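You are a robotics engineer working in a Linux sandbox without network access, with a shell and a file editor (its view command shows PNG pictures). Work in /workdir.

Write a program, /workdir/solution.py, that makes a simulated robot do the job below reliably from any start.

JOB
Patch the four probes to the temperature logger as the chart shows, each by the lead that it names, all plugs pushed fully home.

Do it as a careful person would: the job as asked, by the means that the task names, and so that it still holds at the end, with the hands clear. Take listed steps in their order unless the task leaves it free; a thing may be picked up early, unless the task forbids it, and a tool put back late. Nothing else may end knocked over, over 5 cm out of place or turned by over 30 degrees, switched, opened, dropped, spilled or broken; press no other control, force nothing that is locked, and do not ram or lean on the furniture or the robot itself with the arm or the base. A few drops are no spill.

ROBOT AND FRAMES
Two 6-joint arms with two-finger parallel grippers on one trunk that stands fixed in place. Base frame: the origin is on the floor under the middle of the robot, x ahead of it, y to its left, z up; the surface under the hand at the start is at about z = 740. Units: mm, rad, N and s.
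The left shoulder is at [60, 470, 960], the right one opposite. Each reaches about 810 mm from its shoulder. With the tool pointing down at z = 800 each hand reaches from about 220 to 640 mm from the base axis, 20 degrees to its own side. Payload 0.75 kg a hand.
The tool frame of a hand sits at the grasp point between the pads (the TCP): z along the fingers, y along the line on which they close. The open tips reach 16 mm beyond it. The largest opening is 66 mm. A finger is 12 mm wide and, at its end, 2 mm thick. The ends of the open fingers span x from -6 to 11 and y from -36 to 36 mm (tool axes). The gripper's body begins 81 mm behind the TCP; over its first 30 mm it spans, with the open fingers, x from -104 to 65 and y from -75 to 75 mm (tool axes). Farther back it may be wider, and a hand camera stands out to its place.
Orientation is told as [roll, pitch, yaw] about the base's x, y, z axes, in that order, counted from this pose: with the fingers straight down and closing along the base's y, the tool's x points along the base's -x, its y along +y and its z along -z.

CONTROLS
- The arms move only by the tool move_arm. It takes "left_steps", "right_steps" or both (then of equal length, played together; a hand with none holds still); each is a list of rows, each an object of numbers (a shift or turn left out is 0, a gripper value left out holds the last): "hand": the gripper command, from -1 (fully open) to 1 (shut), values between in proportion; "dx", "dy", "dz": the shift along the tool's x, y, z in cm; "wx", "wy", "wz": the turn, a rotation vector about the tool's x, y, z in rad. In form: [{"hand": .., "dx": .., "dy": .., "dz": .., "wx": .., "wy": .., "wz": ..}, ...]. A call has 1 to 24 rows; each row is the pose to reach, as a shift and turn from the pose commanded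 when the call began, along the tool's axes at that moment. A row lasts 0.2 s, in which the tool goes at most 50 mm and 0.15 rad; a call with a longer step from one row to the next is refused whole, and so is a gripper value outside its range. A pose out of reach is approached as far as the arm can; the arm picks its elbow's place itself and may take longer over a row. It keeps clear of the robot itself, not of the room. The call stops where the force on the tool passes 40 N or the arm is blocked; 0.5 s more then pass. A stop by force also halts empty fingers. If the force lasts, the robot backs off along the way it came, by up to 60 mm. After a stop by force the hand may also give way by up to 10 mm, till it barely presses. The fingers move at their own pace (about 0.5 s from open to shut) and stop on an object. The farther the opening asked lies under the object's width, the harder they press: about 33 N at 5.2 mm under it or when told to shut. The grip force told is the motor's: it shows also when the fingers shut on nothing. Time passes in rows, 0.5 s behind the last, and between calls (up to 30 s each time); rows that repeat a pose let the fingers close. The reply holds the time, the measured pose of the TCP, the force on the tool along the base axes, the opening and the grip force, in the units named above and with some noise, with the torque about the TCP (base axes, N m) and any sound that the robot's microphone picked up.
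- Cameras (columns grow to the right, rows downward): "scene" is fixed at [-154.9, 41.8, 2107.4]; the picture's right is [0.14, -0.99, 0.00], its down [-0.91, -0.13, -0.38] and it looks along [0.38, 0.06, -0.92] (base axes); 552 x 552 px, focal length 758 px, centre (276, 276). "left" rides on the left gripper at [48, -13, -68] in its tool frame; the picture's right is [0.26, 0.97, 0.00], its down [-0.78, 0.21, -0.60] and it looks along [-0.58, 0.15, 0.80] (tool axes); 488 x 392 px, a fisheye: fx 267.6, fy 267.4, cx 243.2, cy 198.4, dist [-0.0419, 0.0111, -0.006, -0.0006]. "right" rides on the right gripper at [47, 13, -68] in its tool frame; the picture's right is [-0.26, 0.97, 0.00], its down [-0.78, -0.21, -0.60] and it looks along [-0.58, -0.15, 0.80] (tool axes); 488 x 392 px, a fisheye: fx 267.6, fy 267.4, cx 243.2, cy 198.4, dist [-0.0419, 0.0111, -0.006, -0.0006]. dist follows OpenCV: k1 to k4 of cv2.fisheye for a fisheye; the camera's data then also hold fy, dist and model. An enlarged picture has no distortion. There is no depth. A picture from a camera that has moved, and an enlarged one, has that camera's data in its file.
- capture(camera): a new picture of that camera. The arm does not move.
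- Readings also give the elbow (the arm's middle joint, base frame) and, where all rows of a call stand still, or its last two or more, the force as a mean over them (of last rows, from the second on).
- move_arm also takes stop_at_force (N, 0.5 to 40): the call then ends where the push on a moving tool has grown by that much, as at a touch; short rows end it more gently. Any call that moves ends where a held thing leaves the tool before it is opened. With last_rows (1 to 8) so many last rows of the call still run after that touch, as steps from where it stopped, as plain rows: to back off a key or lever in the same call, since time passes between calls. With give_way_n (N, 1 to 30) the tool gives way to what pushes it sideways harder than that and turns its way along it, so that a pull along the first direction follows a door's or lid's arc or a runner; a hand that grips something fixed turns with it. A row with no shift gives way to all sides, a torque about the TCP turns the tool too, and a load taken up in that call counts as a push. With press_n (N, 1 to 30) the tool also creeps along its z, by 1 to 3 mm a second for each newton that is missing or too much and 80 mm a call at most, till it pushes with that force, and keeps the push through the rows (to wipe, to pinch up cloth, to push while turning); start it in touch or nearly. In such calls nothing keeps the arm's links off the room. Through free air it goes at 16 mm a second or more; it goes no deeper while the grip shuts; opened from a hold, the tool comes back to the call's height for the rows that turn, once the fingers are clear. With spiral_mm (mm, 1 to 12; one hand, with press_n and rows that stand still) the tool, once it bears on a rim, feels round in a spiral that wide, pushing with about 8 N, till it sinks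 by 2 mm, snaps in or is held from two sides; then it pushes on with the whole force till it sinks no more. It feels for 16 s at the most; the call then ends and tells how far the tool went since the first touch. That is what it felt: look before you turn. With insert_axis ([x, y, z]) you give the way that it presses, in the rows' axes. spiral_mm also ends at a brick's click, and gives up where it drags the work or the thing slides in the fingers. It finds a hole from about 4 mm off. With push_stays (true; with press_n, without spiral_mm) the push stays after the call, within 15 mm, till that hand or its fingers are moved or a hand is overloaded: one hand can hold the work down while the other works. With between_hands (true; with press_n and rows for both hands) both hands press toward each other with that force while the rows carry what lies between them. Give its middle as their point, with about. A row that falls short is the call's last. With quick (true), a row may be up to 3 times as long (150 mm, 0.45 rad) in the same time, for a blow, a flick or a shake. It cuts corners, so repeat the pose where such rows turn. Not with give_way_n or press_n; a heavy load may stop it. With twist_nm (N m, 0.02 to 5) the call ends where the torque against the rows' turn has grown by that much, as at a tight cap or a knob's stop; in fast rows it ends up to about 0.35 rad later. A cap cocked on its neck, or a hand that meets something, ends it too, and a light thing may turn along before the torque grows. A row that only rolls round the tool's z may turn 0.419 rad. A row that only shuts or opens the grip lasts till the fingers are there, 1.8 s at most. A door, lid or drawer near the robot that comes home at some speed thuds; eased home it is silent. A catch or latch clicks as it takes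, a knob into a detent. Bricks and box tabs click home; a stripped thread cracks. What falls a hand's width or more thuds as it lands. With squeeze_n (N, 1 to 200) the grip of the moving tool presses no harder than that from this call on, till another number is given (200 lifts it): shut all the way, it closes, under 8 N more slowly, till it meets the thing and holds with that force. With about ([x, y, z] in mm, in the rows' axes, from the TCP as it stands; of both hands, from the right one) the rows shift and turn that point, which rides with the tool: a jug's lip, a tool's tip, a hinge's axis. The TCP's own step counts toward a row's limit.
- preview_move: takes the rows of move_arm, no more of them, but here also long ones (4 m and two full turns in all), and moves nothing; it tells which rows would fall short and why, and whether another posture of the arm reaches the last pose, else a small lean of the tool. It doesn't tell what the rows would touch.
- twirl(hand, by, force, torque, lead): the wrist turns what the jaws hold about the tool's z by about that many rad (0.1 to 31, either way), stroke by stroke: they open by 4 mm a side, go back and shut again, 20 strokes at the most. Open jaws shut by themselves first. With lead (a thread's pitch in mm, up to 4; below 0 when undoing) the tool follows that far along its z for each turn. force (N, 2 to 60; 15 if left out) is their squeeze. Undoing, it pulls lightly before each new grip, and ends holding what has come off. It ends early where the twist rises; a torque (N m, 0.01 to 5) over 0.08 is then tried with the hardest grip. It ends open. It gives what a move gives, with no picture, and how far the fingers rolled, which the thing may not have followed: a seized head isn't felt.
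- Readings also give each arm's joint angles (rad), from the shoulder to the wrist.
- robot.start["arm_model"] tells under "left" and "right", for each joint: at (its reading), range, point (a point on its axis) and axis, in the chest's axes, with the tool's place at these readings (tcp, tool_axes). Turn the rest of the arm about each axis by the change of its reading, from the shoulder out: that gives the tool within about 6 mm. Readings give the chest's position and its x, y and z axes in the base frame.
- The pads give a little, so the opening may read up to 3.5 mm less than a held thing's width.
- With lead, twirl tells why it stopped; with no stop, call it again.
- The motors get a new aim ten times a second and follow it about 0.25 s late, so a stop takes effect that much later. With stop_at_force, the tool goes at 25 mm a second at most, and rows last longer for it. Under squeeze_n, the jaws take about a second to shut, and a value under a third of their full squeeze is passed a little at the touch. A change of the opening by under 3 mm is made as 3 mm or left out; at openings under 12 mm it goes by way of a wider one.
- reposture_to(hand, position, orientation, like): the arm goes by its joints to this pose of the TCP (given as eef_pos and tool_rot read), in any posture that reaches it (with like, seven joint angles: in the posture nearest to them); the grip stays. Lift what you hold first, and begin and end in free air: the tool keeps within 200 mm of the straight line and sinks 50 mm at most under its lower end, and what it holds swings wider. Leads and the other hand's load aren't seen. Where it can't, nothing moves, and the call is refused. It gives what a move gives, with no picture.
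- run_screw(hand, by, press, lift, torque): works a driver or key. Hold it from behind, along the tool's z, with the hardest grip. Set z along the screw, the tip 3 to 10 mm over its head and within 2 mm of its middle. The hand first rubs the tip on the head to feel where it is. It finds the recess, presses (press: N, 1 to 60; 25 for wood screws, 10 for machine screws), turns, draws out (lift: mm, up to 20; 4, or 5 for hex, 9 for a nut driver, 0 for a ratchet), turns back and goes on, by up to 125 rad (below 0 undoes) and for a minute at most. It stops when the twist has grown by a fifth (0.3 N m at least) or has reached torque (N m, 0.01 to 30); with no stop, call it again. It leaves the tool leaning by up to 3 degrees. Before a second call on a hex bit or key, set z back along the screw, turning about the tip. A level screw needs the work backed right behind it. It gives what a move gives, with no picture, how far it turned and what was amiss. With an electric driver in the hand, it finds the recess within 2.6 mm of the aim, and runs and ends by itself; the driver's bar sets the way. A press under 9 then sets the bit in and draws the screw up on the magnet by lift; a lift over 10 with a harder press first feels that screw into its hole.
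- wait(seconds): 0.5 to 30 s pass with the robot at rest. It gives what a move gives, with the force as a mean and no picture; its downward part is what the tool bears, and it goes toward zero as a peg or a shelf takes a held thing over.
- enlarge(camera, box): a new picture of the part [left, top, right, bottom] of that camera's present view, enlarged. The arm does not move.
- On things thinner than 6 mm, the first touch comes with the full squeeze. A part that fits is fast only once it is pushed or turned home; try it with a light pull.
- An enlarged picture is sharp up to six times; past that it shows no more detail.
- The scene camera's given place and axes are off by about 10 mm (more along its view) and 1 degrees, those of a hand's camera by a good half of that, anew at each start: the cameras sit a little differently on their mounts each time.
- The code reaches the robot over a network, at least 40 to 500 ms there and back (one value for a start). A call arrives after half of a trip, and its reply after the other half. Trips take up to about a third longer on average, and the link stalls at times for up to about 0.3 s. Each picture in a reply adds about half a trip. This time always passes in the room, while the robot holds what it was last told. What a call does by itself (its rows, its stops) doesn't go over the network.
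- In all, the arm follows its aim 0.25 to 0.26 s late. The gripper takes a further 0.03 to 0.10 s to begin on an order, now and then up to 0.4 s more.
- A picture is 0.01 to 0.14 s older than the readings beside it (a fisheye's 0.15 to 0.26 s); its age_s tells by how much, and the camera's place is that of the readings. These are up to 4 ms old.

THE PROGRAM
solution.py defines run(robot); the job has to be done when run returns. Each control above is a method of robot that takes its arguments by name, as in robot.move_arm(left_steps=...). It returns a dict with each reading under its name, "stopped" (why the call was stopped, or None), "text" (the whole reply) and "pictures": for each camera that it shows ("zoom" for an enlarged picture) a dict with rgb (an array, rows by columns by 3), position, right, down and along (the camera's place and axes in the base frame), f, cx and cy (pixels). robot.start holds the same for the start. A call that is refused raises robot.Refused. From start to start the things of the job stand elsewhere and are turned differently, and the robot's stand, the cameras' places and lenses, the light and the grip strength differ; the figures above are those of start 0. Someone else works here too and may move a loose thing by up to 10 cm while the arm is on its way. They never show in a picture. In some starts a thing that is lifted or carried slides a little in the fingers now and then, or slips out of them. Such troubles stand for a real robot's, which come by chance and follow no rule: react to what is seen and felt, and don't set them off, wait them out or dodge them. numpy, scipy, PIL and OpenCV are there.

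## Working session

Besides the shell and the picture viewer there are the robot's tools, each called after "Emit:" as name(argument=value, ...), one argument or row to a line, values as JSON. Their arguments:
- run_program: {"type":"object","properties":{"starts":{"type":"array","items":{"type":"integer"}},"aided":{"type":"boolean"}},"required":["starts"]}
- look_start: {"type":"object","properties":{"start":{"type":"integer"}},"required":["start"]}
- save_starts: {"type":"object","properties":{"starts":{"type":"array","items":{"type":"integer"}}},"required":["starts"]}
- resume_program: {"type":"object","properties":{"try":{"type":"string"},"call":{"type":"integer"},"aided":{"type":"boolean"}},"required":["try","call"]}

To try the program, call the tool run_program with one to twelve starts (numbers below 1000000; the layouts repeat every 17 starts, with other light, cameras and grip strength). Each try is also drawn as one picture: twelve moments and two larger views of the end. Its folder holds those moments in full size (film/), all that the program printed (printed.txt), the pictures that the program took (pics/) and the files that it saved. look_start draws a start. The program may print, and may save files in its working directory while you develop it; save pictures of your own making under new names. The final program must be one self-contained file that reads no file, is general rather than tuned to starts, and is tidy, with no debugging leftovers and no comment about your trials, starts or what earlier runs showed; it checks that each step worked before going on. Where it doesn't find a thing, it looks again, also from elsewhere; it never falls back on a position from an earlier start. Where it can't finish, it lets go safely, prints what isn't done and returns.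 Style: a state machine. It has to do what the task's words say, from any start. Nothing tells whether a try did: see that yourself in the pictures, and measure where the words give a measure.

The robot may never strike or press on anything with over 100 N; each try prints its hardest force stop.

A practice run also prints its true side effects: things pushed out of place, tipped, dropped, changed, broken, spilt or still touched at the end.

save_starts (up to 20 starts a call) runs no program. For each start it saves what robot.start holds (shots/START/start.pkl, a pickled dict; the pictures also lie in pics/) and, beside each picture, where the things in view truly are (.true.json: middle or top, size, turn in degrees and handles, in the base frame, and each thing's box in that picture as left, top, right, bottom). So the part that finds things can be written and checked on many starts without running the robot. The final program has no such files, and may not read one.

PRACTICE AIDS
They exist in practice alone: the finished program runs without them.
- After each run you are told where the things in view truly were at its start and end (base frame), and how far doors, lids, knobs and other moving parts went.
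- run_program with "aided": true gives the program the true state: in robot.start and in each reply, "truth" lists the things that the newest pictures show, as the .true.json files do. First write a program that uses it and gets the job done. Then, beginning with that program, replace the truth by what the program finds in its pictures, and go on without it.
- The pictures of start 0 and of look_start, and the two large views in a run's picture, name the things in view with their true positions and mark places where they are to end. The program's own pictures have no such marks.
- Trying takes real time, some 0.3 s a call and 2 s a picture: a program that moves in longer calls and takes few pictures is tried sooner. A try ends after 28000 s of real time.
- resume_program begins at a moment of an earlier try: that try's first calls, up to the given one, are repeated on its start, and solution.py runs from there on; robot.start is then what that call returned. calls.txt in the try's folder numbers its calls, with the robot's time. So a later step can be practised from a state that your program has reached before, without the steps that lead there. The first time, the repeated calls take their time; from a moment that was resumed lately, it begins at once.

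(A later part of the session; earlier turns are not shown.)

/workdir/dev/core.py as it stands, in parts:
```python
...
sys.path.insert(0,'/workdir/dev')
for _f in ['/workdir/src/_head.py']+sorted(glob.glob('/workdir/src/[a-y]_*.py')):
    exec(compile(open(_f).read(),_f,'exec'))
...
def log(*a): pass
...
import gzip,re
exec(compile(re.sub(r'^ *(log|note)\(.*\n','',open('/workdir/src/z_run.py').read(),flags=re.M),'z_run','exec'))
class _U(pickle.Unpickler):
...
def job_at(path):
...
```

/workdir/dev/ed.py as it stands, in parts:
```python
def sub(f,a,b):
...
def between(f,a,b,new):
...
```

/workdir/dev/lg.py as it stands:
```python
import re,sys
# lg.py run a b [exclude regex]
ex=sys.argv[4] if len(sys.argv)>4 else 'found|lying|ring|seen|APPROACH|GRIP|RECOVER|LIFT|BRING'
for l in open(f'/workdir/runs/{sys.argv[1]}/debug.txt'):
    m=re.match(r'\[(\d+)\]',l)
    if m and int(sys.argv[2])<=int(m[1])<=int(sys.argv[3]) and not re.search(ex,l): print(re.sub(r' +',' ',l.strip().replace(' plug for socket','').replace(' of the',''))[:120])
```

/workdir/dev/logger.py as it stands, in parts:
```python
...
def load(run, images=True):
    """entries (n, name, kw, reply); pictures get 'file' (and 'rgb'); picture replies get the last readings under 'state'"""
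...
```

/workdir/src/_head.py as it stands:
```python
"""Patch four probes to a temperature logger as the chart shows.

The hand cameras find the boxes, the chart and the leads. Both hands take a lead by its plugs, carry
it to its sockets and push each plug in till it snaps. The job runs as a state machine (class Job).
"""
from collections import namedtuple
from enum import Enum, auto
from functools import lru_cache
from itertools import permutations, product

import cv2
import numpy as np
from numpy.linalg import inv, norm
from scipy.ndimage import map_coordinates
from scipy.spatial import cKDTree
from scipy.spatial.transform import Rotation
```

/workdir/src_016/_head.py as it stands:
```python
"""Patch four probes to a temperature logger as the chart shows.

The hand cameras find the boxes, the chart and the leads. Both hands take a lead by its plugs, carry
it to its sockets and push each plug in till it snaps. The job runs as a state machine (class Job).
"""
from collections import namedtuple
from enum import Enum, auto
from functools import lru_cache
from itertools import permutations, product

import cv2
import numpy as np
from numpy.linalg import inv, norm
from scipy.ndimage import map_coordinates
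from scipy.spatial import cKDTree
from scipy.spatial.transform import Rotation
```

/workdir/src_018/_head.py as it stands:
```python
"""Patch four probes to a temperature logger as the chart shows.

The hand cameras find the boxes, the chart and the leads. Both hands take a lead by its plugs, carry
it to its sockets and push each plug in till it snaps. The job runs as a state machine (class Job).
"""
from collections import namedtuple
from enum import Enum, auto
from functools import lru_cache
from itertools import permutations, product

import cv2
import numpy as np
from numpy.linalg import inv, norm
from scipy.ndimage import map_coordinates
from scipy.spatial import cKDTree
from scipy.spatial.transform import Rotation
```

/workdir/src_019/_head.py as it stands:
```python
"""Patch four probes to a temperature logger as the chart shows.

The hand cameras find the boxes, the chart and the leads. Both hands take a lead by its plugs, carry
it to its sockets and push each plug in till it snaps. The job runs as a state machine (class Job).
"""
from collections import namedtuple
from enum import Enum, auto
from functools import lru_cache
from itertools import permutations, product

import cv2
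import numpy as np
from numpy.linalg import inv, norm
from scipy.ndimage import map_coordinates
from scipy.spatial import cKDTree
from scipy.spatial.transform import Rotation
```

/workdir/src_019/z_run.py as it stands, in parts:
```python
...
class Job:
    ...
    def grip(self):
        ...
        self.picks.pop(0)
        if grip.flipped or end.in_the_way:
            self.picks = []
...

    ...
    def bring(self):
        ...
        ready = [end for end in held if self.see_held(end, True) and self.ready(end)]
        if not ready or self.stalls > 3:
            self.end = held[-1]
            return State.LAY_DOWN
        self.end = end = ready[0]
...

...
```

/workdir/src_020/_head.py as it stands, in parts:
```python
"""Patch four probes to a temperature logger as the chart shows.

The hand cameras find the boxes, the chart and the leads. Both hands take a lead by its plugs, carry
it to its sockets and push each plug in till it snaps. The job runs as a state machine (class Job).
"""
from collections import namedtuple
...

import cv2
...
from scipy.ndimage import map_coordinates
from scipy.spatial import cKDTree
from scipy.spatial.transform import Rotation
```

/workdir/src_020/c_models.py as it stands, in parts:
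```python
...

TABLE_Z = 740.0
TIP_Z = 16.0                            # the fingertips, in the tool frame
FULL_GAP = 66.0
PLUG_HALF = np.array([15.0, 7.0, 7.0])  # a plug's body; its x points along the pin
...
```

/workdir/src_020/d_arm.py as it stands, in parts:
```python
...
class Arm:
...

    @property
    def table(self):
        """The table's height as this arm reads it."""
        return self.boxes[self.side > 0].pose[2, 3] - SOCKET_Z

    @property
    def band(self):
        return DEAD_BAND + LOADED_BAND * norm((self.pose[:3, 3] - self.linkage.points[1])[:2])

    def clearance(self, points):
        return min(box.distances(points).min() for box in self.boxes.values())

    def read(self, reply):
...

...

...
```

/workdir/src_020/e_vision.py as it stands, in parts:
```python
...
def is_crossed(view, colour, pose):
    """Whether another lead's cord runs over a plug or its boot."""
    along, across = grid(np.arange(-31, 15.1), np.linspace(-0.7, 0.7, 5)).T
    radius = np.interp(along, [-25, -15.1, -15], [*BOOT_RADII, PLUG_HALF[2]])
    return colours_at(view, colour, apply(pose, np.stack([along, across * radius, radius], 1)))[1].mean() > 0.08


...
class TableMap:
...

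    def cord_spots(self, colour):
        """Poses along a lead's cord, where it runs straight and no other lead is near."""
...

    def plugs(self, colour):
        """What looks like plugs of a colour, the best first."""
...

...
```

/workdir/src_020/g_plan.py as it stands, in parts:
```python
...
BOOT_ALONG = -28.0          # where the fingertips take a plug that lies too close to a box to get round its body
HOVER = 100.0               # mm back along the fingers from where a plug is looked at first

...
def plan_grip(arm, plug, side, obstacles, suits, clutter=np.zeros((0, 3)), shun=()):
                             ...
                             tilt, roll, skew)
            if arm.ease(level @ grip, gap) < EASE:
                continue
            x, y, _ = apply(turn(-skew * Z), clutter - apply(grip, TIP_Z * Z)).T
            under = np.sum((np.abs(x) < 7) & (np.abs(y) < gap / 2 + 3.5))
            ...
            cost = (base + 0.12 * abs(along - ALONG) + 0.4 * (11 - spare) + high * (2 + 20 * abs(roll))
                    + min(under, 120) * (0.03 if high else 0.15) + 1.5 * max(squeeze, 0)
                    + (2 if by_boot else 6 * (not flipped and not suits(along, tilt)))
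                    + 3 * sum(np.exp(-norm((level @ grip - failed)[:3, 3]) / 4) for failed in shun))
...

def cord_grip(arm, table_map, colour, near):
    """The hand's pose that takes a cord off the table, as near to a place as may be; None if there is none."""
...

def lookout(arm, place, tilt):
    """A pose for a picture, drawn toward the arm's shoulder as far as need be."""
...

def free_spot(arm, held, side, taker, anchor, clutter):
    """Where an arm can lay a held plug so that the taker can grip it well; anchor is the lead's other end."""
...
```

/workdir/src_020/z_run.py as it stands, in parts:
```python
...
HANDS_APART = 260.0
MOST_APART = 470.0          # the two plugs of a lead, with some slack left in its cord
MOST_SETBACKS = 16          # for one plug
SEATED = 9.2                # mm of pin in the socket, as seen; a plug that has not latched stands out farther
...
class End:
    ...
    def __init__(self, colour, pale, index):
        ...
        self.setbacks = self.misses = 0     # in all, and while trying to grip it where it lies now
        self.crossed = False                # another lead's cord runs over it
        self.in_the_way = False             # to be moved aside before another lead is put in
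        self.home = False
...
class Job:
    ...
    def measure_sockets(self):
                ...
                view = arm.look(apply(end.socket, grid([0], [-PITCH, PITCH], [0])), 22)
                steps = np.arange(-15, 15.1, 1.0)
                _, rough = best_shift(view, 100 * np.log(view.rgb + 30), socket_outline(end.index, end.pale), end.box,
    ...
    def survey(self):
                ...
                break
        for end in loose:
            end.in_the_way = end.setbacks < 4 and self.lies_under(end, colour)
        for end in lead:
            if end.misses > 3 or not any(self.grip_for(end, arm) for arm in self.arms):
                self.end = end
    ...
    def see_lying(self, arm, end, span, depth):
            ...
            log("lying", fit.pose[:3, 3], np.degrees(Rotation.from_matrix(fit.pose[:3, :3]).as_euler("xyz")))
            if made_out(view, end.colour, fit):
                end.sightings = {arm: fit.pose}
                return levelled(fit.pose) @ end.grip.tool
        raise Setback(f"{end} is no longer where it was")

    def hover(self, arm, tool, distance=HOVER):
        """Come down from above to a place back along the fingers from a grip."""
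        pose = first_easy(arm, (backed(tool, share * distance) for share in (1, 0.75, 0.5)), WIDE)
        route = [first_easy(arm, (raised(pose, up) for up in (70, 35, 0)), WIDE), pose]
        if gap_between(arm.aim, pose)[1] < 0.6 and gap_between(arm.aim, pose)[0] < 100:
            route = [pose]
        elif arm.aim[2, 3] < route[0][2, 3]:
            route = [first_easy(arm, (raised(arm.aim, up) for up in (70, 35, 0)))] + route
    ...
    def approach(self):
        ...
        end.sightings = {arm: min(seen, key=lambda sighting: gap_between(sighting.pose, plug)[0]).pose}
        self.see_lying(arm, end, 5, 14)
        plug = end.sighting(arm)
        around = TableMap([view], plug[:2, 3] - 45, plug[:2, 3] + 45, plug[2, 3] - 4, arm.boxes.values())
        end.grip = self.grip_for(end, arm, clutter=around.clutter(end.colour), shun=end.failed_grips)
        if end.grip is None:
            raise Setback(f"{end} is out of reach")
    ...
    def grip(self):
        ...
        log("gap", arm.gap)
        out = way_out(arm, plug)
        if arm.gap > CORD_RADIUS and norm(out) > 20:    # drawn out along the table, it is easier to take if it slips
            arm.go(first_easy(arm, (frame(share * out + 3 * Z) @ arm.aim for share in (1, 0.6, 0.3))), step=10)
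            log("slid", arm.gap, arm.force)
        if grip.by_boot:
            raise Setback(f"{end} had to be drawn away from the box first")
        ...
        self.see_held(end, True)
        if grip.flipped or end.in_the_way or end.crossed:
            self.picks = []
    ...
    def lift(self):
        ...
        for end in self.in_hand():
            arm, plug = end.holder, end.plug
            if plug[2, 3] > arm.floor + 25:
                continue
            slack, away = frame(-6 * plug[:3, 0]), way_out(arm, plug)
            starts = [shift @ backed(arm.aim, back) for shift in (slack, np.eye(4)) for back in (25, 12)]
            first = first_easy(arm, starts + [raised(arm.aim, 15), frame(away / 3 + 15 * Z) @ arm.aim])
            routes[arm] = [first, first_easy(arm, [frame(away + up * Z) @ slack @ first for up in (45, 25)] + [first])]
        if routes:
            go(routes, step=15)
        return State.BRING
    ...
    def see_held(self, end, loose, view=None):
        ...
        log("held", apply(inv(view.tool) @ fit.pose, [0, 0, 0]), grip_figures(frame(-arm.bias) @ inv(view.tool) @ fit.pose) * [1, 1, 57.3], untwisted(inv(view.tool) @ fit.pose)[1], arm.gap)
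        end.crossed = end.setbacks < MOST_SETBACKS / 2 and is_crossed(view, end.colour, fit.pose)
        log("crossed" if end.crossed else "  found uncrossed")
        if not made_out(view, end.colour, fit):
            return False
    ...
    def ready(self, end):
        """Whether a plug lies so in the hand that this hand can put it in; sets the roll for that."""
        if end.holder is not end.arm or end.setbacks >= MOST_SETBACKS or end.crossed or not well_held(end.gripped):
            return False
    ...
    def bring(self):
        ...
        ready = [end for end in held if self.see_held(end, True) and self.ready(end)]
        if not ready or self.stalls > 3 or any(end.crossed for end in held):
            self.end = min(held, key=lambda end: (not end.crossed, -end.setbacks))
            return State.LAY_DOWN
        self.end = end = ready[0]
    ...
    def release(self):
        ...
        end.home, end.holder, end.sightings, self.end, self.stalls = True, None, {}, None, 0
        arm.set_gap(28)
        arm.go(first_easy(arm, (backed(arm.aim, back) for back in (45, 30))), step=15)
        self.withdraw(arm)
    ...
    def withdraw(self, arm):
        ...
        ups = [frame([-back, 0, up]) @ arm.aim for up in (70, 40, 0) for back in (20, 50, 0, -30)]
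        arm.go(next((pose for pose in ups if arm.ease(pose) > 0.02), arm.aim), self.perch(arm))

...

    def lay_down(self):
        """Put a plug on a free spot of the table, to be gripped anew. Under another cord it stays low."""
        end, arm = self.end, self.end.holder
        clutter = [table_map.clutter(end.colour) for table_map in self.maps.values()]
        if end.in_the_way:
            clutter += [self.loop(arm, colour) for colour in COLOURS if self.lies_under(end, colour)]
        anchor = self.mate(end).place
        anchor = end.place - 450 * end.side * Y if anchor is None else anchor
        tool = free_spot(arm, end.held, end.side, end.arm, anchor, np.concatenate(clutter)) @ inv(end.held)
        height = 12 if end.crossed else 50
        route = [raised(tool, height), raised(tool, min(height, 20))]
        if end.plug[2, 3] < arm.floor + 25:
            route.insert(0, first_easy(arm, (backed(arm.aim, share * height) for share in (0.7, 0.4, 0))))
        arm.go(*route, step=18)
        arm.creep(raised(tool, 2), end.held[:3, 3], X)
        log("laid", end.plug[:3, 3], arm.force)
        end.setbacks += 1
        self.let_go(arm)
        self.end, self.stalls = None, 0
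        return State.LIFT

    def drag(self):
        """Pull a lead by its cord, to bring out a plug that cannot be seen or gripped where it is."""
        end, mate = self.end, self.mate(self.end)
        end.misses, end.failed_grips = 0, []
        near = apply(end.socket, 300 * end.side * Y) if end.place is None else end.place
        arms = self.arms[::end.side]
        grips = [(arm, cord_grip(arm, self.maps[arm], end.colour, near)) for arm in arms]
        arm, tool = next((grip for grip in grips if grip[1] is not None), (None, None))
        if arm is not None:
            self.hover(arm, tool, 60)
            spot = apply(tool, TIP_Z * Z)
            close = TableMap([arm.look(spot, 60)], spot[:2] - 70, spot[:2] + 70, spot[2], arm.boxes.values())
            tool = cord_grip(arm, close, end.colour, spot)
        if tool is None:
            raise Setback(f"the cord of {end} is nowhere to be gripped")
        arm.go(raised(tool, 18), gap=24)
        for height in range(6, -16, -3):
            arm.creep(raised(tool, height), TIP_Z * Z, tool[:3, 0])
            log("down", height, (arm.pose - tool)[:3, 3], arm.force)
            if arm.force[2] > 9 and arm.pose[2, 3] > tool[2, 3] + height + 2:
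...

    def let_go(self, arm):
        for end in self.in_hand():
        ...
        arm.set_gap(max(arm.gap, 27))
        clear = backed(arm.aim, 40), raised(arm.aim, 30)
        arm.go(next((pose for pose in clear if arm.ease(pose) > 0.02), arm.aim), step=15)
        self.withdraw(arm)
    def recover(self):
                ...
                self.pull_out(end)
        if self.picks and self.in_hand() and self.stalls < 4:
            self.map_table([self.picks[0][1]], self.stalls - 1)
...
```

```bash
cd /workdir && python3 - <<'E'
import sys; sys.path.insert(0,'/workdir/dev')
from core import *
import re
for run in ('020_start0','020_start11','020_start2','020_start13'):
    lg={e[0]:e for e in load('runs/'+run,False) if e[1]=='enlarge'}
    for l in open(f'runs/{run}/debug.txt'):
        m=re.match(r'\[(\d+)\] inspect the (\w+) plug for socket (\d) of the (\w+).* ([\d.]+|None)$',l.strip())
        if m and (m[5]=='None' or float(m[5])<9.6):
            T=lg[int(m[1])][3]['truth']
            print(run,m.groups(),[t for t in T if t['name']==m[2]+' plug'])
E
python3 dev/pics.py 020_start0 535,597 500; cp dev/o.png dev/o1.png; python3 dev/pics.py 020_start11 501,559 500; python3 -c "
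import cv2,numpy as np
cv2.imwrite('dev/o.png',np.vstack([cv2.imread('dev/o1.png'),cv2.imread('dev/o.png')]))"
```

```text
020_start0 ('535', 'blue', '4', 'logger', '9.04') [{'name': 'blue plug', 'centre': [468.0, 247.0, 785.0], 'size': [14.0, 14.0, 50.0], 'yaw': -50.0, 'tilt': 90, 'foot_top_z': [778.0, 792.0]}, {'name': 'blue plug', 'centre': [467.0, -99.0, 784.0], 'size': [14.0, 14.0, 50.0], 'yaw': -173.0, 'tilt': 93, 'foot_top_z': [776.0, 792.0]}]
020_start11 ('501', 'yellow', '3', 'logger', '8.93') [{'name': 'yellow plug', 'centre': [418.0, 309.0, 785.0], 'size': [14.0, 14.0, 50.0], 'yaw': -90.0, 'tilt': 90, 'foot_top_z': [778.0, 792.0]}, {'name': 'yellow plug', 'centre': [417.0, -92.0, 785.0], 'size': [14.0, 14.0, 50.0], 'yaw': -118.0, 'tilt': 90, 'foot_top_z': [778.0, 792.0]}]
020_start2 ('634', 'red', '1', 'logger', '9.46') [{'name': 'red plug', 'centre': [467.0, 253.0, 785.0], 'size': [14.0, 14.0, 50.0], 'yaw': 40.0, 'tilt': 91, 'foot_top_z': [777.0, 792.0]}, {'name': 'red plug', 'centre': [467.0, 19.0, 786.0], 'size': [14.0, 14.0, 50.0], 'yaw': -57.0, 'tilt': 88, 'foot_top_z': [778.0, 794.0]}]
020_start2 ('638', 'yellow', '3', 'logger', '9.53') [{'name': 'yellow plug', 'centre': [467.0, 308.0, 785.0], 'size': [14.0, 14.0, 50.0], 'yaw': -123.0, 'tilt': 89, 'foot_top_z': [778.0, 793.0]}, {'name': 'yellow plug', 'centre': [467.0, -92.0, 785.0], 'size': [14.0, 14.0, 50.0], 'yaw': 13.0, 'tilt': 89, 'foot_top_z': [778.0, 793.0]}]
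020_start13 ('1070', 'yellow', '1', 'probe', '8.86') [{'name': 'yellow plug', 'centre': [566.0, 409.0, 785.0], 'size': [14.0, 14.0, 50.0], 'yaw': 91.0, 'tilt': 90, 'foot_top_z': [777.0, 793.0]}, {'name': 'yellow plug', 'centre': [567.0, 7.0, 785.0], 'size': [14.0, 14.0, 50.0], 'yaw': 92.0, 'tilt': 89, 'foot_top_z': [776.0, 794.0]}]
020_start13 ('1125', 'red', '1', 'logger', '9.33') [{'name': 'red plug', 'centre': [568.0, 353.0, 785.0], 'size': [14.0, 14.0, 50.0], 'yaw': -14.0, 'tilt': 91, 'foot_top_z': [777.0, 792.0]}, {'name': 'red plug', 'centre': [567.0, 119.0, 785.0], 'size': [14.0, 14.0, 50.0], 'yaw': -10.0, 'tilt': 89, 'foot_top_z': [778.0, 793.0]}]
020_start13 ('1130', 'yellow', '3', 'logger', '9.39') [{'name': 'yellow plug', 'centre': [567.0, 409.0, 786.0], 'size': [14.0, 14.0, 50.0], 'yaw': -159.0, 'tilt': 88, 'foot_top_z': [778.0, 793.0]}, {'name': 'yellow plug', 'centre': [567.0, 7.0, 785.0], 'size': [14.0, 14.0, 50.0], 'yaw': 91.0, 'tilt': 90, 'foot_top_z': [776.0, 794.0]}]
```

View /workdir/dev/o.png

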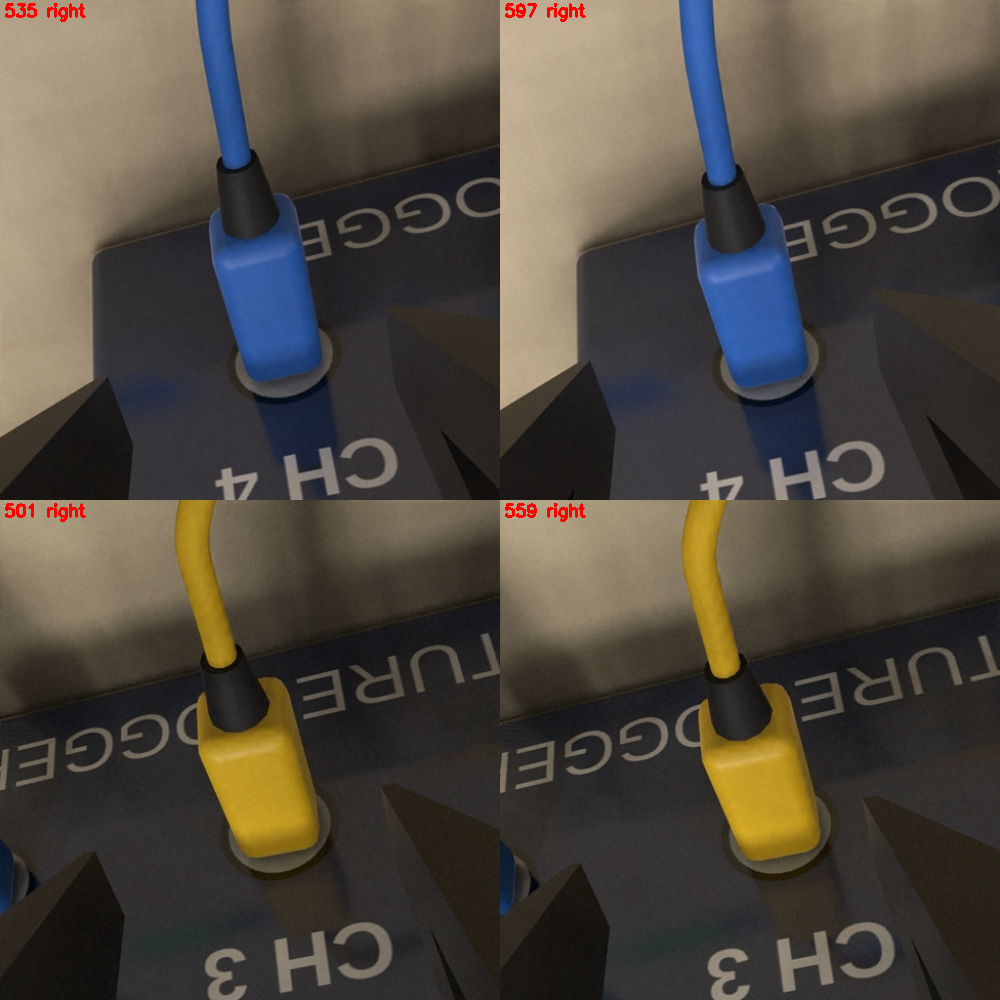

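```bash
cd /workdir && cat > dev/laydowns.py <<'E'
import sys; sys.path.insert(0,'/workdir/dev')
from core import *
for r in sys.argv[1].split(','):
  for f in sorted(glob.glob(f'runs/{r}_*/states/*_lay_down.pkl'),key=lambda s:(s.split('/')[1],int(s.split('/')[-1].split('_')[0]))):
    job=job_at(f); e=job.end
    g=e.grip; a=Rotation.from_matrix(g.tool[:3,:3]@DOWN).as_euler('ZXY')
    print(f.split('/')[1],f.split('/')[-1][:4],e.colour,e.side,'way' if e.in_the_way else '','X' if getattr(e,'crossed',0) else '','flip' if g.flipped else '','other' if e.holder is not e.arm else '','held',(grip_figures(e.gripped)*[1,1,57.3]).round(1),'well',well_held(e.gripped),'roll',insertion_roll(e.arm,e.socket,e.pale,e.gripped),'stalls',job.stalls,'| grip',(a*57.3).round(0),apply(g.tool,TIP_Z*Z).round(1))
E
python3 dev/laydowns.py 020
```

```text
020_start0 166_ yellow -1   flip  held [  2.3   4.8 -41.2] well True roll None stalls 0 | grip [180.   0. -32.] [ 2.6  0.  -3.1]
020_start0 174_ yellow 1     held [-7.4 -1.6  8.9] well False roll 6.661338147750939e-16 stalls 0 | grip [-14. -23. -15.] [-6.5 -0.1  0.1]
020_start0 250_ blue -1     held [-2.2  6.5 15.8] well True roll 6.661338147750939e-16 stalls 4 | grip [ -0.   0. -23.] [-2.5  0.  -3.9]
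020_start0 256_ blue 1     held [-4.4 -1.6 18.2] well False roll 6.661338147750939e-16 stalls 0 | grip [-14. -23. -23.] [-2.5  0.2  0.7]
020_start0 384_ yellow -1     held [-4.4 -3.  17.3] well False roll 6.661338147750939e-16 stalls 0 | grip [ -0.   0. -23.] [-2.5  0.  -3.9]
020_start11 94_l yellow -1     held [-4.9 -4.6 20.2] well False roll 6.661338147750939e-16 stalls 0 | grip [ 14.  29. -23.] [-2.3 -0.9  2. ]
020_start11 174_ red 1     held [-0.6 -1.  21.3] well False roll 6.661338147750939e-16 stalls 0 | grip [ -0.  29. -23.] [-2.5 -0.7  1.4]
020_start11 180_ red -1     held [ 1.3 -1.9 21.8] well False roll 6.661338147750939e-16 stalls 0 | grip [ -0. -29. -23.] [-2.5  0.7  1.4]
020_start11 274_ green -1 way    held [ 0.2  4.6 22. ] well True roll 6.661338147750939e-16 stalls 0 | grip [ -0.   0. -23.] [-2.5  0.  -3.9]
020_start11 295_ green -1 way    held [ 3.9  1.9 21.8] well True roll 6.661338147750939e-16 stalls 0 | grip [ 14.   0. -23.] [ 1.4  0.1 -0.2]
020_start11 415_ green -1  X   held [ 2.3  1.6 25.3] well True roll 6.661338147750939e-16 stalls 0 | grip [ -0.   0. -23.] [ 1.5  0.  -0.2]
020_start13 57_l yellow -1 way  flip  held [ -1.    3.4 -23.8] well True roll None stalls 0 | grip [180.   0. -23.] [ 2.5  0.  -3.9]
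020_start13 79_l blue 1 way    held [-2.1  4.  20.6] well True roll 6.661338147750939e-16 stalls 0 | grip [ -0.   0. -23.] [-2.5  0.  -3.9]
020_start13 134_ red -1    other held [-1.   1.  18.6] well True roll 6.661338147750939e-16 stalls 0 | grip [ -0.   0. -23.] [-2.5  0.  -0.2]
020_start13 194_ green 1 way X   held [ 2.3  3.7 21.1] well True roll 6.661338147750939e-16 stalls 0 | grip [ -0.   0. -23.] [ 1.5  0.  -3.9]
020_start13 260_ yellow 1     held [-4.  -2.2 20.6] well False roll 6.661338147750939e-16 stalls 0 | grip [  0. -11. -23.] [-2.5 -0.4 -1.9]
020_start13 401_ green -1    other held [-3.9  1.9 17.8] well True roll -0.14999999999999947 stalls 0 | grip [ -0.   0. -23.] [-2.5  0.  -3.9]
020_start13 424_ green -1    other held [ 4.7  5.7 18.5] well True roll -0.14999999999999947 stalls 0 | grip [ -0.   0. -23.] [-2.5  0.  -3.9]
020_start16 134_ blue 1 way    held [-3.6  5.3  8.5] well True roll 6.661338147750939e-16 stalls 0 | grip [  0. -23. -15.] [-6.5 -0.2 -0.4]
020_start16 246_ blue 1 way X   held [-7.4 -0.9 20.4] well False roll 6.661338147750939e-16 stalls 0 | grip [ -0.   0. -23.] [-2.5  0.  -0.2]
020_start16 306_ yellow 1     held [-3.1 -0.5 17.7] well False roll 6.661338147750939e-16 stalls 0 | grip [-14. -23. -23.] [-2.5  0.2  0.7]
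020_start16 312_ yellow -1     held [-2.7 -5.4 24.9] well False roll 6.661338147750939e-16 stalls 0 | grip [ 14.  29. -32.] [-2.2 -1.3  2.7]
020_start16 333_ yellow -1 way    held [-1.1  3.9 19.2] well True roll 6.661338147750939e-16 stalls 0 | grip [ -0.   0. -23.] [-2.5  0.  -3.9]
020_start16 441_ yellow -1  X   held [-1.9  3.1 15.2] well True roll 6.661338147750939e-16 stalls 0 | grip [ -0. -11. -23.] [-2.5 -0.4 -1.9]
020_start16 489_ yellow -1  X   held [-5.9  4.1 13.7] well True roll 6.661338147750939e-16 stalls 0 | grip [ -0. -11. -15.] [-6.5 -0.5 -2.6]
020_start16 577_ green 1     held [10.3 -3.4 38.4] well False roll None stalls 0 | grip [-14.  34. -32.] [ 4.8 -2.7  3.9]
020_start2 80_l blue 1 way    held [-1.8 -3.4 19.5] well False roll 6.661338147750939e-16 stalls 0 | grip [ -0. -29. -23.] [-2.5  0.7  1.4]
020_start2 105_ blue 1 way    held [-2.9  3.4 18.7] well True roll 6.661338147750939e-16 stalls 0 | grip [  0.  11. -23.] [-2.5  0.4 -1.9]
020_start2 128_ blue 1 way    held [-3.6  2.6 20.1] well True roll 6.661338147750939e-16 stalls 0 | grip [  0.  11. -23.] [-2.5  0.4 -1.9]
020_start2 305_ red -1     held [16.7 -0.5 33.7] well False roll None stalls 2 | grip [ -0.   0. -23.] [-2.5  0.  -3.9]
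020_start2 370_ green -1 way    held [-1.3  3.6 18.1] well True roll 6.661338147750939e-16 stalls 0 | grip [ -0.  11. -23.] [-2.5  0.4 -1.9]
020_start2 391_ yellow -1 way    held [-7.7 -3.1 21.1] well False roll 6.661338147750939e-16 stalls 0 | grip [ -0.   0. -23.] [-2.5  0.  -0.2]
```

```bash
cd /workdir && python3 dev/lg.py 020_start13 398 470 'found|ring|RECOVER|press|tip|ranks|off|held|pre|at ' | cut -c1-140 | head -50; cat dev/ed.py
```

```text
[400] BRING None
[401] LAY_DOWN the green 2 logger
[403] laid [448.1 -20.5 752.4] [3.7 4. 3. ]
[406] LIFT None
[406] BRING None
[406] SURVEY None
[411] seen [('b', 1, None), ('b', -1, None), ('g', -1, array([ 443., -190., 758.]))]
[411] APPROACH None
[414] lying [ 437.8 -181.6 751.3] [ 5.8 -3.4 -67.4]
[414] grip [-2.5 0. -3.9] [ -0. 0. -22.9] 25.0 0.0 186.9
[415] GRIP the green 2 logger
[416] lying [ 435.8 -179.9 749.9] [ 7.5 -4.6 -66.7]
[419] lying [ 434.4 -178.1 749.8] [ 7.7 -4.8 -66.5]
[421] gap 12.8
[422] LIFT the green 2 logger
[423] BRING the green 2 logger
[424] LAY_DOWN the green 2 logger
[426] laid [389.4 -87.6 752.9] [2.1 1.5 1.9]
[429] LIFT None
[429] BRING None
[429] SURVEY None
[434] seen [('b', 1, None), ('b', -1, None), ('g', -1, array([ 397., -127., 758.]))]
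[434] APPROACH None
[437] lying [ 377.1 -108.1 760.7] [ 1.4 3.3 -62.7]
[437] grip [-2.5 0. -3.9] [ -0. 0. -22.9] 25.0 0.0 209.85
[438] GRIP the green 2 logger
[439] lying [ 379.2 -110.7 755.4] [ 4.1 2.7 -63.2]
[442] lying [ 382.2 -116.6 749.8] [ 14.3 -1.1 -62.7]
[444] gap 12.8
[445] LIFT the green 2 logger
[446] BRING the green 2 logger
[448] ALIGN the green 2 logger
[458] PUSH the green 2 logger
[465] bias left [-1.3 -0.2 2.1]
[465] RELEASE the green 2 logger
[468] BRING None
[468] SURVEY None
def sub(f,a,b):
    s=open(f).read(); assert s.count(a)==1,(f,a,s.count(a)); open(f,'w').write(s.replace(a,b))
def between(f,a,b,new):
    s=open(f).read(); i=s.index(a); j=s.index(b,i) if b else len(s); open(f,'w').write(s[:i]+new+s[j:])
```

```bash
cd /workdir && python3 - <<'E'
import sys; sys.path.insert(0,'dev')
from ed import *
sub('src/_head.py','from scipy.spatial import cKDTree\n','from scipy.sparse.csgraph import minimum_spanning_tree, shortest_path\nfrom scipy.spatial import cKDTree, distance_matrix\n')
# vision
between('src/e_vision.py','    def cord_spots(self, colour):','    def plugs(self, colour):','''    def cord_spots(self, colour, start):
        """Poses along a lead's cord, where it runs straight and no other lead is near.

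        They point along the cord toward its end at start, and the farthest from there comes first.
        """
        mask = self.masks[colour].astype(np.uint8)
        cord = self.points(mask > cv2.dilate(cv2.morphologyEx(mask, cv2.MORPH_OPEN, disc(5)), disc(4)))
        places, ways = [], []
        for near in (cord[norm(cord - point, axis=1) < 13] for point in cord[::12]):
            if len(near) > 40:
                spreads, axes = np.linalg.eigh(np.cov(near.T))
                if spreads[1] < 5 and spreads[2] > 35:
                    places.append(near.mean(0))
                    ways.append(axes[:, 2])
        if not places:
            return []
        places, clutter, spots = np.array(places), self.clutter(colour), []
        apart = distance_matrix(places, places) + 0.1
        lengths = shortest_path(minimum_spanning_tree(apart), directed=False,
                                indices=np.argmin(norm(places - start, axis=1)))
        for k in np.argsort(-lengths):
            if np.all(norm(clutter - places[k], axis=1) > 19):
                way = ways[k] * np.sum((places - places[k]) @ ways[k] * (lengths[k] - lengths) * (apart[k] < 40))
                spots.append(frame(places[k]) @ turn(np.arctan2(way[1], way[0]) * Z))
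        return spots

''')
sub('src/e_vision.py','''    """Whether another lead's cord runs over a plug or its boot."""
    along, across = grid(np.arange(-31, 15.1), np.linspace(-0.7, 0.7, 5)).T
    radius = np.interp(along, [-25, -15.1, -15], [*BOOT_RADII, PLUG_HALF[2]])
    return colours_at(view, colour, apply(pose, np.stack([along, across * radius, radius], 1)))[1].mean() > 0.08
''','''    """Whether another lead's cord runs over a plug's body."""
    top = grid(range(-15, 16), range(-5, 6, 2), [PLUG_HALF[2]])
    return colours_at(view, colour, apply(pose, top))[1].mean() > 0.08
''')
# planning
sub('src/g_plan.py','''            if arm.ease(level @ grip, gap) < EASE:
                continue
''','''            ease = arm.ease(level @ grip, gap)
            if ease < EASE:
                continue
''')
sub('src/g_plan.py','''1.5 * max(squeeze, 0)
''','''1.5 * max(squeeze, 0) + 25 * max(0.22 - ease, 0)
''')
between('src/g_plan.py','def cord_grip(','def lookout(','''def cord_grip(arm, spots):
    """The first of some spots on a cord that a hand can take, and the hand's pose for it; None if there is none."""
    for spot in spots:
        yaw = wrapped(2 * heading(spot), arm.side) / 2
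        tool = frame([*spot[:2, 3], arm.floor - PLUG_HALF[2]]) @ grip_pose(0, -1, 0.15, 0, yaw)
        if (arm.clearance(apply(tool, gripper_hull(round(WIDE)))) > 12 and arm.clearance(spot[None, :3, 3]) > CRAMPED
                and spot[0, 3] > arm.face - TABLE_DEPTH + 25
                and min(arm.ease(backed(tool, back), WIDE) for back in (0, 60)) > EASE):
            return spot, tool
    return None


def way_out(arm, place):
    """The shift that takes a place away from the boxes, the stand and the table's edge, out into the open."""
    return X * (np.clip(place[0], max(STAND_FRONT + 80, arm.face - TABLE_DEPTH + 80), arm.face - 85) - place[0])


def first_easy(arm, poses, gap=None, otherwise=None):
    """The first of some poses that an arm reaches with ease, or else the easiest that it reaches at all."""
    best = 0.0, otherwise
    for pose in poses:
        best = max(best, (arm.ease(pose, gap), pose), key=lambda choice: choice[0])
        if best[0] > EASE:
            break
    if best[1] is None:
        raise Setback("a pose is out of reach")
    return best[1]


''')
between('src/g_plan.py','def free_spot(',None,'''def free_spot(arm, end, mate, clutter):
    """Where an arm can lay the plug that it holds so that it can be gripped well for its socket.

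    That is best to the side of all sockets, with the cord drawn out: bent, it pushes its plugs about.
    """
    here = end.place
    anchor = here - MOST_APART * end.side * Y if mate.place is None else mate.place
    spots = grid(arm.face - np.arange(100, TABLE_DEPTH - 79, 12), here[1] + np.arange(-300, 301, 12), [arm.floor])
    room = cKDTree(clutter[:, :2]).query(spots[:, :2], distance_upper_bound=40)[0]
    spans, span = norm(spots - anchor, axis=1), max(norm(here - anchor), MOST_APART)
    inward = np.maximum(LOOPS_REACH - end.side * (spots[:, 1] - arm.middle), 0)
    costs = (norm(spots - here, axis=1) / 60 + np.maximum(40 - room, 0) / 6 + inward / (10 if end.in_the_way else 60)
             + np.maximum(span - 20 - spans, 0) / 20 + bool(mate.home or mate.holder) * np.maximum(spans - span, 0))
    for spot in spots[np.argsort(costs)]:
        away = np.arctan2(*(spot - anchor)[1::-1])
        for yaw in sorted(end.side * np.radians([80, 55, 30]), key=lambda yaw: abs(wrapped(yaw - away))):
            plug = frame(spot) @ turn(yaw * Z)
            takes = [backed(plug @ grip_pose(along), back) for along in (ALONG, 30) for back in (0, HOVER)]
            if (all(arm.ease(raised(plug @ inv(end.held), up)) > EASE for up in (0, 60))
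                    and all(end.arm.ease(pose, WIDE) > 2 * EASE for pose in takes)):
                return plug
    raise Setback("there is no free place to lay a plug down")
''')
sub('src/c_models.py','TABLE_Z = 740.0\n','TABLE_Z = 740.0\nTABLE_DEPTH = 300.0                     # from its near edge to the faces of the boxes\n')
sub('src/g_plan.py','''HOVER = 100.0 ''','''LOOPS_REACH = 260.0         # how far to the side of the middle of all sockets a plug is clear of the seated leads
MOST_APART = 470.0          # the two plugs of a lead, with some slack left in its cord
HOVER = 100.0 ''')
sub('src/z_run.py','MOST_APART = 470.0          # the two plugs of a lead, with some slack left in its cord\n','MOST_MISSES = 4             # of a plug where it lies, before its lead is drawn elsewhere\n')
sub('src/d_arm.py','''    @property
    def band(self):''','''    @property
    def face(self):
        """The x of the boxes' faces as this arm reads it."""
        return min(box.pose[0, 3] for box in self.boxes.values())

    @property
    def middle(self):
        """The y of the middle of all sockets as this arm reads it."""
        return np.mean([box.pose[1, 3] for box in self.boxes.values()])

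    @property
    def band(self):''')
# job
f='src/z_run.py'
sub(f,'''        self.crossed = False                # another lead's cord runs over it
''','')
sub(f,'''                steps = np.arange(-15, 15.1, 1.0)''','''                steps = np.arange(-25, 25.1, 1.0)''')
sub(f,'''        for end in loose:
            end.in_the_way = end.setbacks < 4 and self.lies_under(end, colour)
        for end in lead:
            if end.misses > 3 or''','''        for end in loose:
            end.in_the_way = end.setbacks < 3 and self.lies_under(end, colour)
        for end in lead:
            if end.misses >= MOST_MISSES or''')
sub(f,'''            if made_out(view, end.colour, fit):
                end.sightings = {arm: fit.pose}
                return levelled(fit.pose) @ end.grip.tool
        raise Setback(f"{end} is no longer where it was")
''','''            if made_out(view, end.colour, fit):
                end.sightings = {arm: fit.pose}
                self.check_uncovered(end, view, fit.pose)
                return levelled(fit.pose) @ end.grip.tool
        raise Setback(f"{end} is no longer where it was")

    def check_uncovered(self, end, view, pose):
        """A cord that is gripped along with a plug would be pulled out of its socket."""
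        if end.setbacks < MOST_SETBACKS / 2 and is_crossed(view, end.colour, pose):
            end.misses = MOST_MISSES
            raise Setback(f"another cord lies over {end}")
''')
sub(f,'''        self.see_lying(arm, end, 5, 14)
        plug = end.sighting(arm)
''','''        self.see_lying(arm, end, 5, 14)
        error, plug = (end.sighting(arm) - plug)[:3, 3], end.sighting(arm)
        if norm(error) < 45:    # from high above, the table looks a little shifted
            self.maps[arm].corner += error
''')
between(f,'''        out = way_out(arm, plug)
        if arm.gap''','''        if grip.by_boot:''','''        if arm.gap > HOLDING[0]:
            self.check_uncovered(end, arm.look(plug[:3, 3], 30), arm.pose @ between_pads(held, arm.gap)[0])
        out = way_out(arm, plug[:3, 3])
        if arm.gap > CORD_RADIUS and (out[0] > 20 or arm.clearance(plug[None, :3, 3]) < CRAMPED - 10):
            slides = (frame(share * out + 3 * Z) @ arm.aim for share in (1, 0.6, 0.3))
            arm.go(first_easy(arm, slides, otherwise=arm.aim), step=10)     # there it is easier to take if it slips
            log("slid", arm.gap, arm.force)
''')
sub(f,'if grip.flipped or end.in_the_way or end.crossed:','if grip.flipped or end.in_the_way:')
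between(f,'''            arm, plug = end.holder, end.plug
            if plug[2, 3] > arm.floor + 25:''','''        if routes:
            go(routes, step=15)''','''            arm, plug = end.holder, end.plug
            slack, away = frame(-6 * plug[:3, 0]), way_out(arm, plug[:3, 3])
            if plug[2, 3] > arm.floor + 25:
                routes[arm] = [arm.aim, first_easy(arm, [frame(away) @ arm.aim], otherwise=arm.aim)]
                continue
            starts = [shift @ backed(arm.aim, back) for shift in (slack, np.eye(4)) for back in (25, 12)]
            first = first_easy(arm, starts + [raised(arm.aim, 15), frame(away / 3 + 15 * Z) @ arm.aim])
            routes[arm] = [first, first_easy(arm, [frame(away + up * Z) @ slack @ first for up in (45, 25)] + [first])]
''')
sub(f,'''        end.crossed = end.setbacks < MOST_SETBACKS / 2 and is_crossed(view, end.colour, fit.pose)
        log("crossed" if end.crossed else "  found uncrossed")
''','')
sub(f,' or end.crossed or not well_held',' or not well_held')
sub(f,'''        if not ready or self.stalls > 3 or any(end.crossed for end in held):
            self.end = min(held, key=lambda end: (not end.crossed, -end.setbacks))
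''','''        if not ready or self.stalls > 3:
            self.end = max(held, key=lambda end: end.setbacks)
''')
sub(f,'''        arm.set_gap(28)
        arm.go(first_easy(arm, (backed(arm.aim, back) for back in (45, 30))), step=15)''','''        self.mate(end).misses = 0
        arm.set_gap(28)
        arm.go(first_easy(arm, (backed(arm.aim, back) for back in (45, 30))), step=15)''')
sub(f,'arm.go(next((pose for pose in ups if arm.ease(pose) > 0.02), arm.aim), self.perch(arm))','arm.go(first_easy(arm, ups, otherwise=arm.aim), self.perch(arm))')
sub(f,'''        clear = backed(arm.aim, 40), raised(arm.aim, 30)
        arm.go(next((pose for pose in clear if arm.ease(pose) > 0.02), arm.aim), step=15)''','''        arm.go(first_easy(arm, (backed(arm.aim, 40), raised(arm.aim, 30)), otherwise=arm.aim), step=15)''')
between(f,'    def lay_down(self):','    def let_go(self, arm):','''    def lay_down(self):
        """Put a plug on a free spot of the table, to be gripped anew."""
        end, arm = self.end, self.end.holder
        clutter = [table_map.clutter(end.colour) for table_map in self.maps.values()]
        tool = free_spot(arm, end, self.mate(end), np.concatenate(clutter)) @ inv(end.held)
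        route = [raised(tool, 30), raised(tool, 18)]
        if end.plug[2, 3] < arm.floor + 25:
            route.insert(0, first_easy(arm, (backed(arm.aim, back) for back in (28, 15)), otherwise=arm.aim))
        arm.go(*route, step=18)
        arm.creep(raised(tool, 2), end.held[:3, 3], X)
        log("laid", end.plug[:3, 3], arm.force)
        end.setbacks += 1
        self.let_go(arm)
        self.end, self.stalls = None, 0
        return State.LIFT

    def drag(self):
        """Draw a lead along by its cord, to bring out a plug that cannot be seen or gripped where it is."""
        end, start = self.end, self.mate(self.end).place
        end.misses, end.failed_grips = 0, []
        start = apply(end.socket, -LEAD_LENGTH * end.side * Y) if start is None else start
        arms = sorted(self.arms[::end.side], key=lambda arm: arm not in end.sightings)
        grips = ((arm, cord_grip(arm, self.maps[arm].cord_spots(end.colour, start))) for arm in arms)
        arm, grip = next((grip for grip in grips if grip[1]), (None, None))
        if grip:
            place, way = grip[0][:3, 3], grip[0][:3, 0]
            self.hover(arm, grip[1], 60)
            close = TableMap([arm.look(place, 60)], place[:2] - 70, place[:2] + 70, arm.floor - 5, arm.boxes.values())
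            grip = cord_grip(arm, sorted(close.cord_spots(end.colour, start), key=lambda spot: norm(spot[:3, 3] - place)))
        if not grip:
            raise Setback(f"the cord of {end} is nowhere to be gripped")
        spot, tool = grip
        arm.go(raised(tool, 18), gap=24)
        for height in range(6, -16, -2):
            arm.creep(raised(tool, height), TIP_Z * Z, tool[:3, 0])
            log("down", height, (arm.pose - tool)[:3, 3], arm.force)
            if arm.pose[2, 3] > tool[2, 3] + height + 1.2 and arm.force[2] > 6:
                break
        arm.set_gap(0)
        log("cord gap", arm.gap)
        if not 0.3 < arm.gap < 3 * CORD_RADIUS:
            raise Setback(f"the fingers did not close on the cord of {end} alone")
        pull = 80 * way + way_out(arm, spot[:3, 3] + 80 * way)
        pose = first_easy(arm, (frame(share * pull + 12 * Z) @ arm.pose for share in (1, 0.7, 0.4)))
        arm.go(raised(arm.pose, 12), pose, step=12)
        end.setbacks += 1
        self.let_go(arm)
        return State.SURVEY

''')
sub(f,'if self.picks and self.in_hand() and self.stalls < 4:','if self.picks and self.in_hand() and self.stalls < 4 and self.picks[0][0].misses < MOST_MISSES:')
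E
python3 dev/build.py && cat > dev/t32.py <<'E'
import sys; sys.path.insert(0,'/workdir/dev')
from core import *
import time
for r in sys.argv[1].split(','):
  for f in sorted(glob.glob(f'runs/{r}_*/states/*_lay_down.pkl'),key=lambda s:(s.split('/')[1],int(s.split('/')[-1].split('_')[0]))):
    job=job_at(f); e=job.end; arm=e.holder; m=job.mate(e); t=time.time()
    clutter=np.concatenate([tm.clutter(e.colour) for tm in job.maps.values()])
    try: p=free_spot(arm,e,m,clutter)
    except Setback: print(f,'none'); continue
    o=np.array([arm.face,arm.middle,0])
    print(f.split('/')[1],f.split('/')[-1][:4],e.colour,e.side,'way' if e.in_the_way else '   ','home' if m.home else 'held' if m.holder else 'loose',(e.place-o)[:2].round(),'->',(p[:3,3]-o)[:2].round(),round(np.degrees(heading(p))),'span',None if m.place is None else (round(norm(e.place-m.place)),round(norm(p[:3,3]-m.place))),'room',round(norm(clutter[:,:2]-p[:2,3],axis=1).min()),round(time.time()-t,1))
E
python3 dev/t32.py 020
```

```text
020_start0 166_ yellow -1     held [ -15. -314.] -> [-100. -302.] -80 span (545, 537) room 61 0.0
020_start0 174_ yellow 1     loose [-92. 220.] -> [-100.  256.] 80 span (473, 504) room 111 0.0
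020_start0 250_ blue -1     held [  -3. -310.] -> [-100. -346.] -80 span (424, 456) room 54 0.0
020_start0 256_ blue 1     loose [-91. 111.] -> [-160.  255.] 80 span (448, 590) room 43 0.0
020_start0 384_ yellow -1     home [ -94. -178.] -> [-124. -238.] -80 span (404, 468) room 41 0.0
020_start11 94_l yellow -1     home [ -89. -174.] -> [-136. -222.] -80 span (405, 463) room 21 0.0
020_start11 174_ red 1     held [-161.  269.] -> [-148.  257.] 80 span (506, 497) room 73 0.0
020_start11 180_ red -1     loose [-157. -248.] -> [-124. -260.] -80 span (483, 493) room 40 0.0
020_start11 274_ green -1 way loose [-106. -208.] -> [-100. -268.] -80 span (529, 588) room 63 0.0
020_start11 295_ green -1 way loose [-106. -174.] -> [-100. -258.] -80 span (500, 583) room 64 0.0
020_start11 415_ green -1     held [-106. -168.] -> [-112. -156.] -80 span (520, 509) room 36 0.0
020_start13 57_l yellow -1 way loose [-159. -187.] -> [-100. -307.] -55 span (539, 647) room 35 0.0
020_start13 79_l blue 1 way loose [-147.  140.] -> [-148.  260.] 80 span (558, 678) room 56 0.0
020_start13 134_ red -1     home [-175. -137.] -> [-220. -245.] -55 span (348, 464) room 32 0.0
020_start13 194_ green 1 way loose [-108.  209.] -> [-112.  269.] 80 span (558, 618) room 93 0.0
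020_start13 260_ yellow 1     home [-86. 226.] -> [-100.  274.] 80 span (403, 453) room 110 0.0
020_start13 401_ green -1     home [-100. -202.] -> [-220. -238.] -80 span (277, 360) room 125 0.3
020_start13 424_ green -1     home [-172. -341.] -> [-220. -245.] -55 span (430, 366) room 122 0.3
020_start16 134_ blue 1 way loose [-51. 162.] -> [-100.  258.] 80 span (519, 621) room 89 0.0
020_start16 246_ blue 1 way loose [-128.  101.] -> [-124.  269.] 80 span (513, 676) room 106 0.0
020_start16 306_ yellow 1     held [-63. 292.] -> [-100.  280.] 80 span (495, 485) room 120 0.0
020_start16 312_ yellow -1     loose [ -91. -227.] -> [-100. -263.] -80 span (480, 514) room 76 0.0
020_start16 333_ yellow -1 way loose [ -99. -232.] -> [-100. -268.] -80 span (483, 519) room 60 0.0
020_start16 441_ yellow -1     held [-166. -210.] -> [-184. -198.] -80 span (467, 462) room 48 0.0
020_start16 489_ yellow -1     home [-171. -213.] -> [-172. -225.] -80 span (453, 467) room 55 0.0
020_start16 577_ green 1     home [-114.   63.] -> [-196.  315.] 80 span (186, 450) room 155 0.0
020_start2 80_l blue 1 way loose [-34. 141.] -> [-184.  261.] 80 span (525, 627) room 49 0.0
020_start2 105_ blue 1 way loose [-191.  103.] -> [-196.  259.] 80 span (469, 625) room 61 0.0
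020_start2 128_ blue 1 way loose [-196.  101.] -> [-196.  269.] 80 span (468, 636) room 61 0.0
020_start2 305_ red -1     home [-38. -69.] -> [-100. -285.] -80 span (233, 458) room 40 0.0
020_start2 370_ green -1 way loose [ -66. -196.] -> [-100. -268.] -80 span (550, 619) room 39 0.0
020_start2 391_ yellow -1 way loose [-110. -197.] -> [-100. -269.] -80 span (550, 621) room 39 0.0
```

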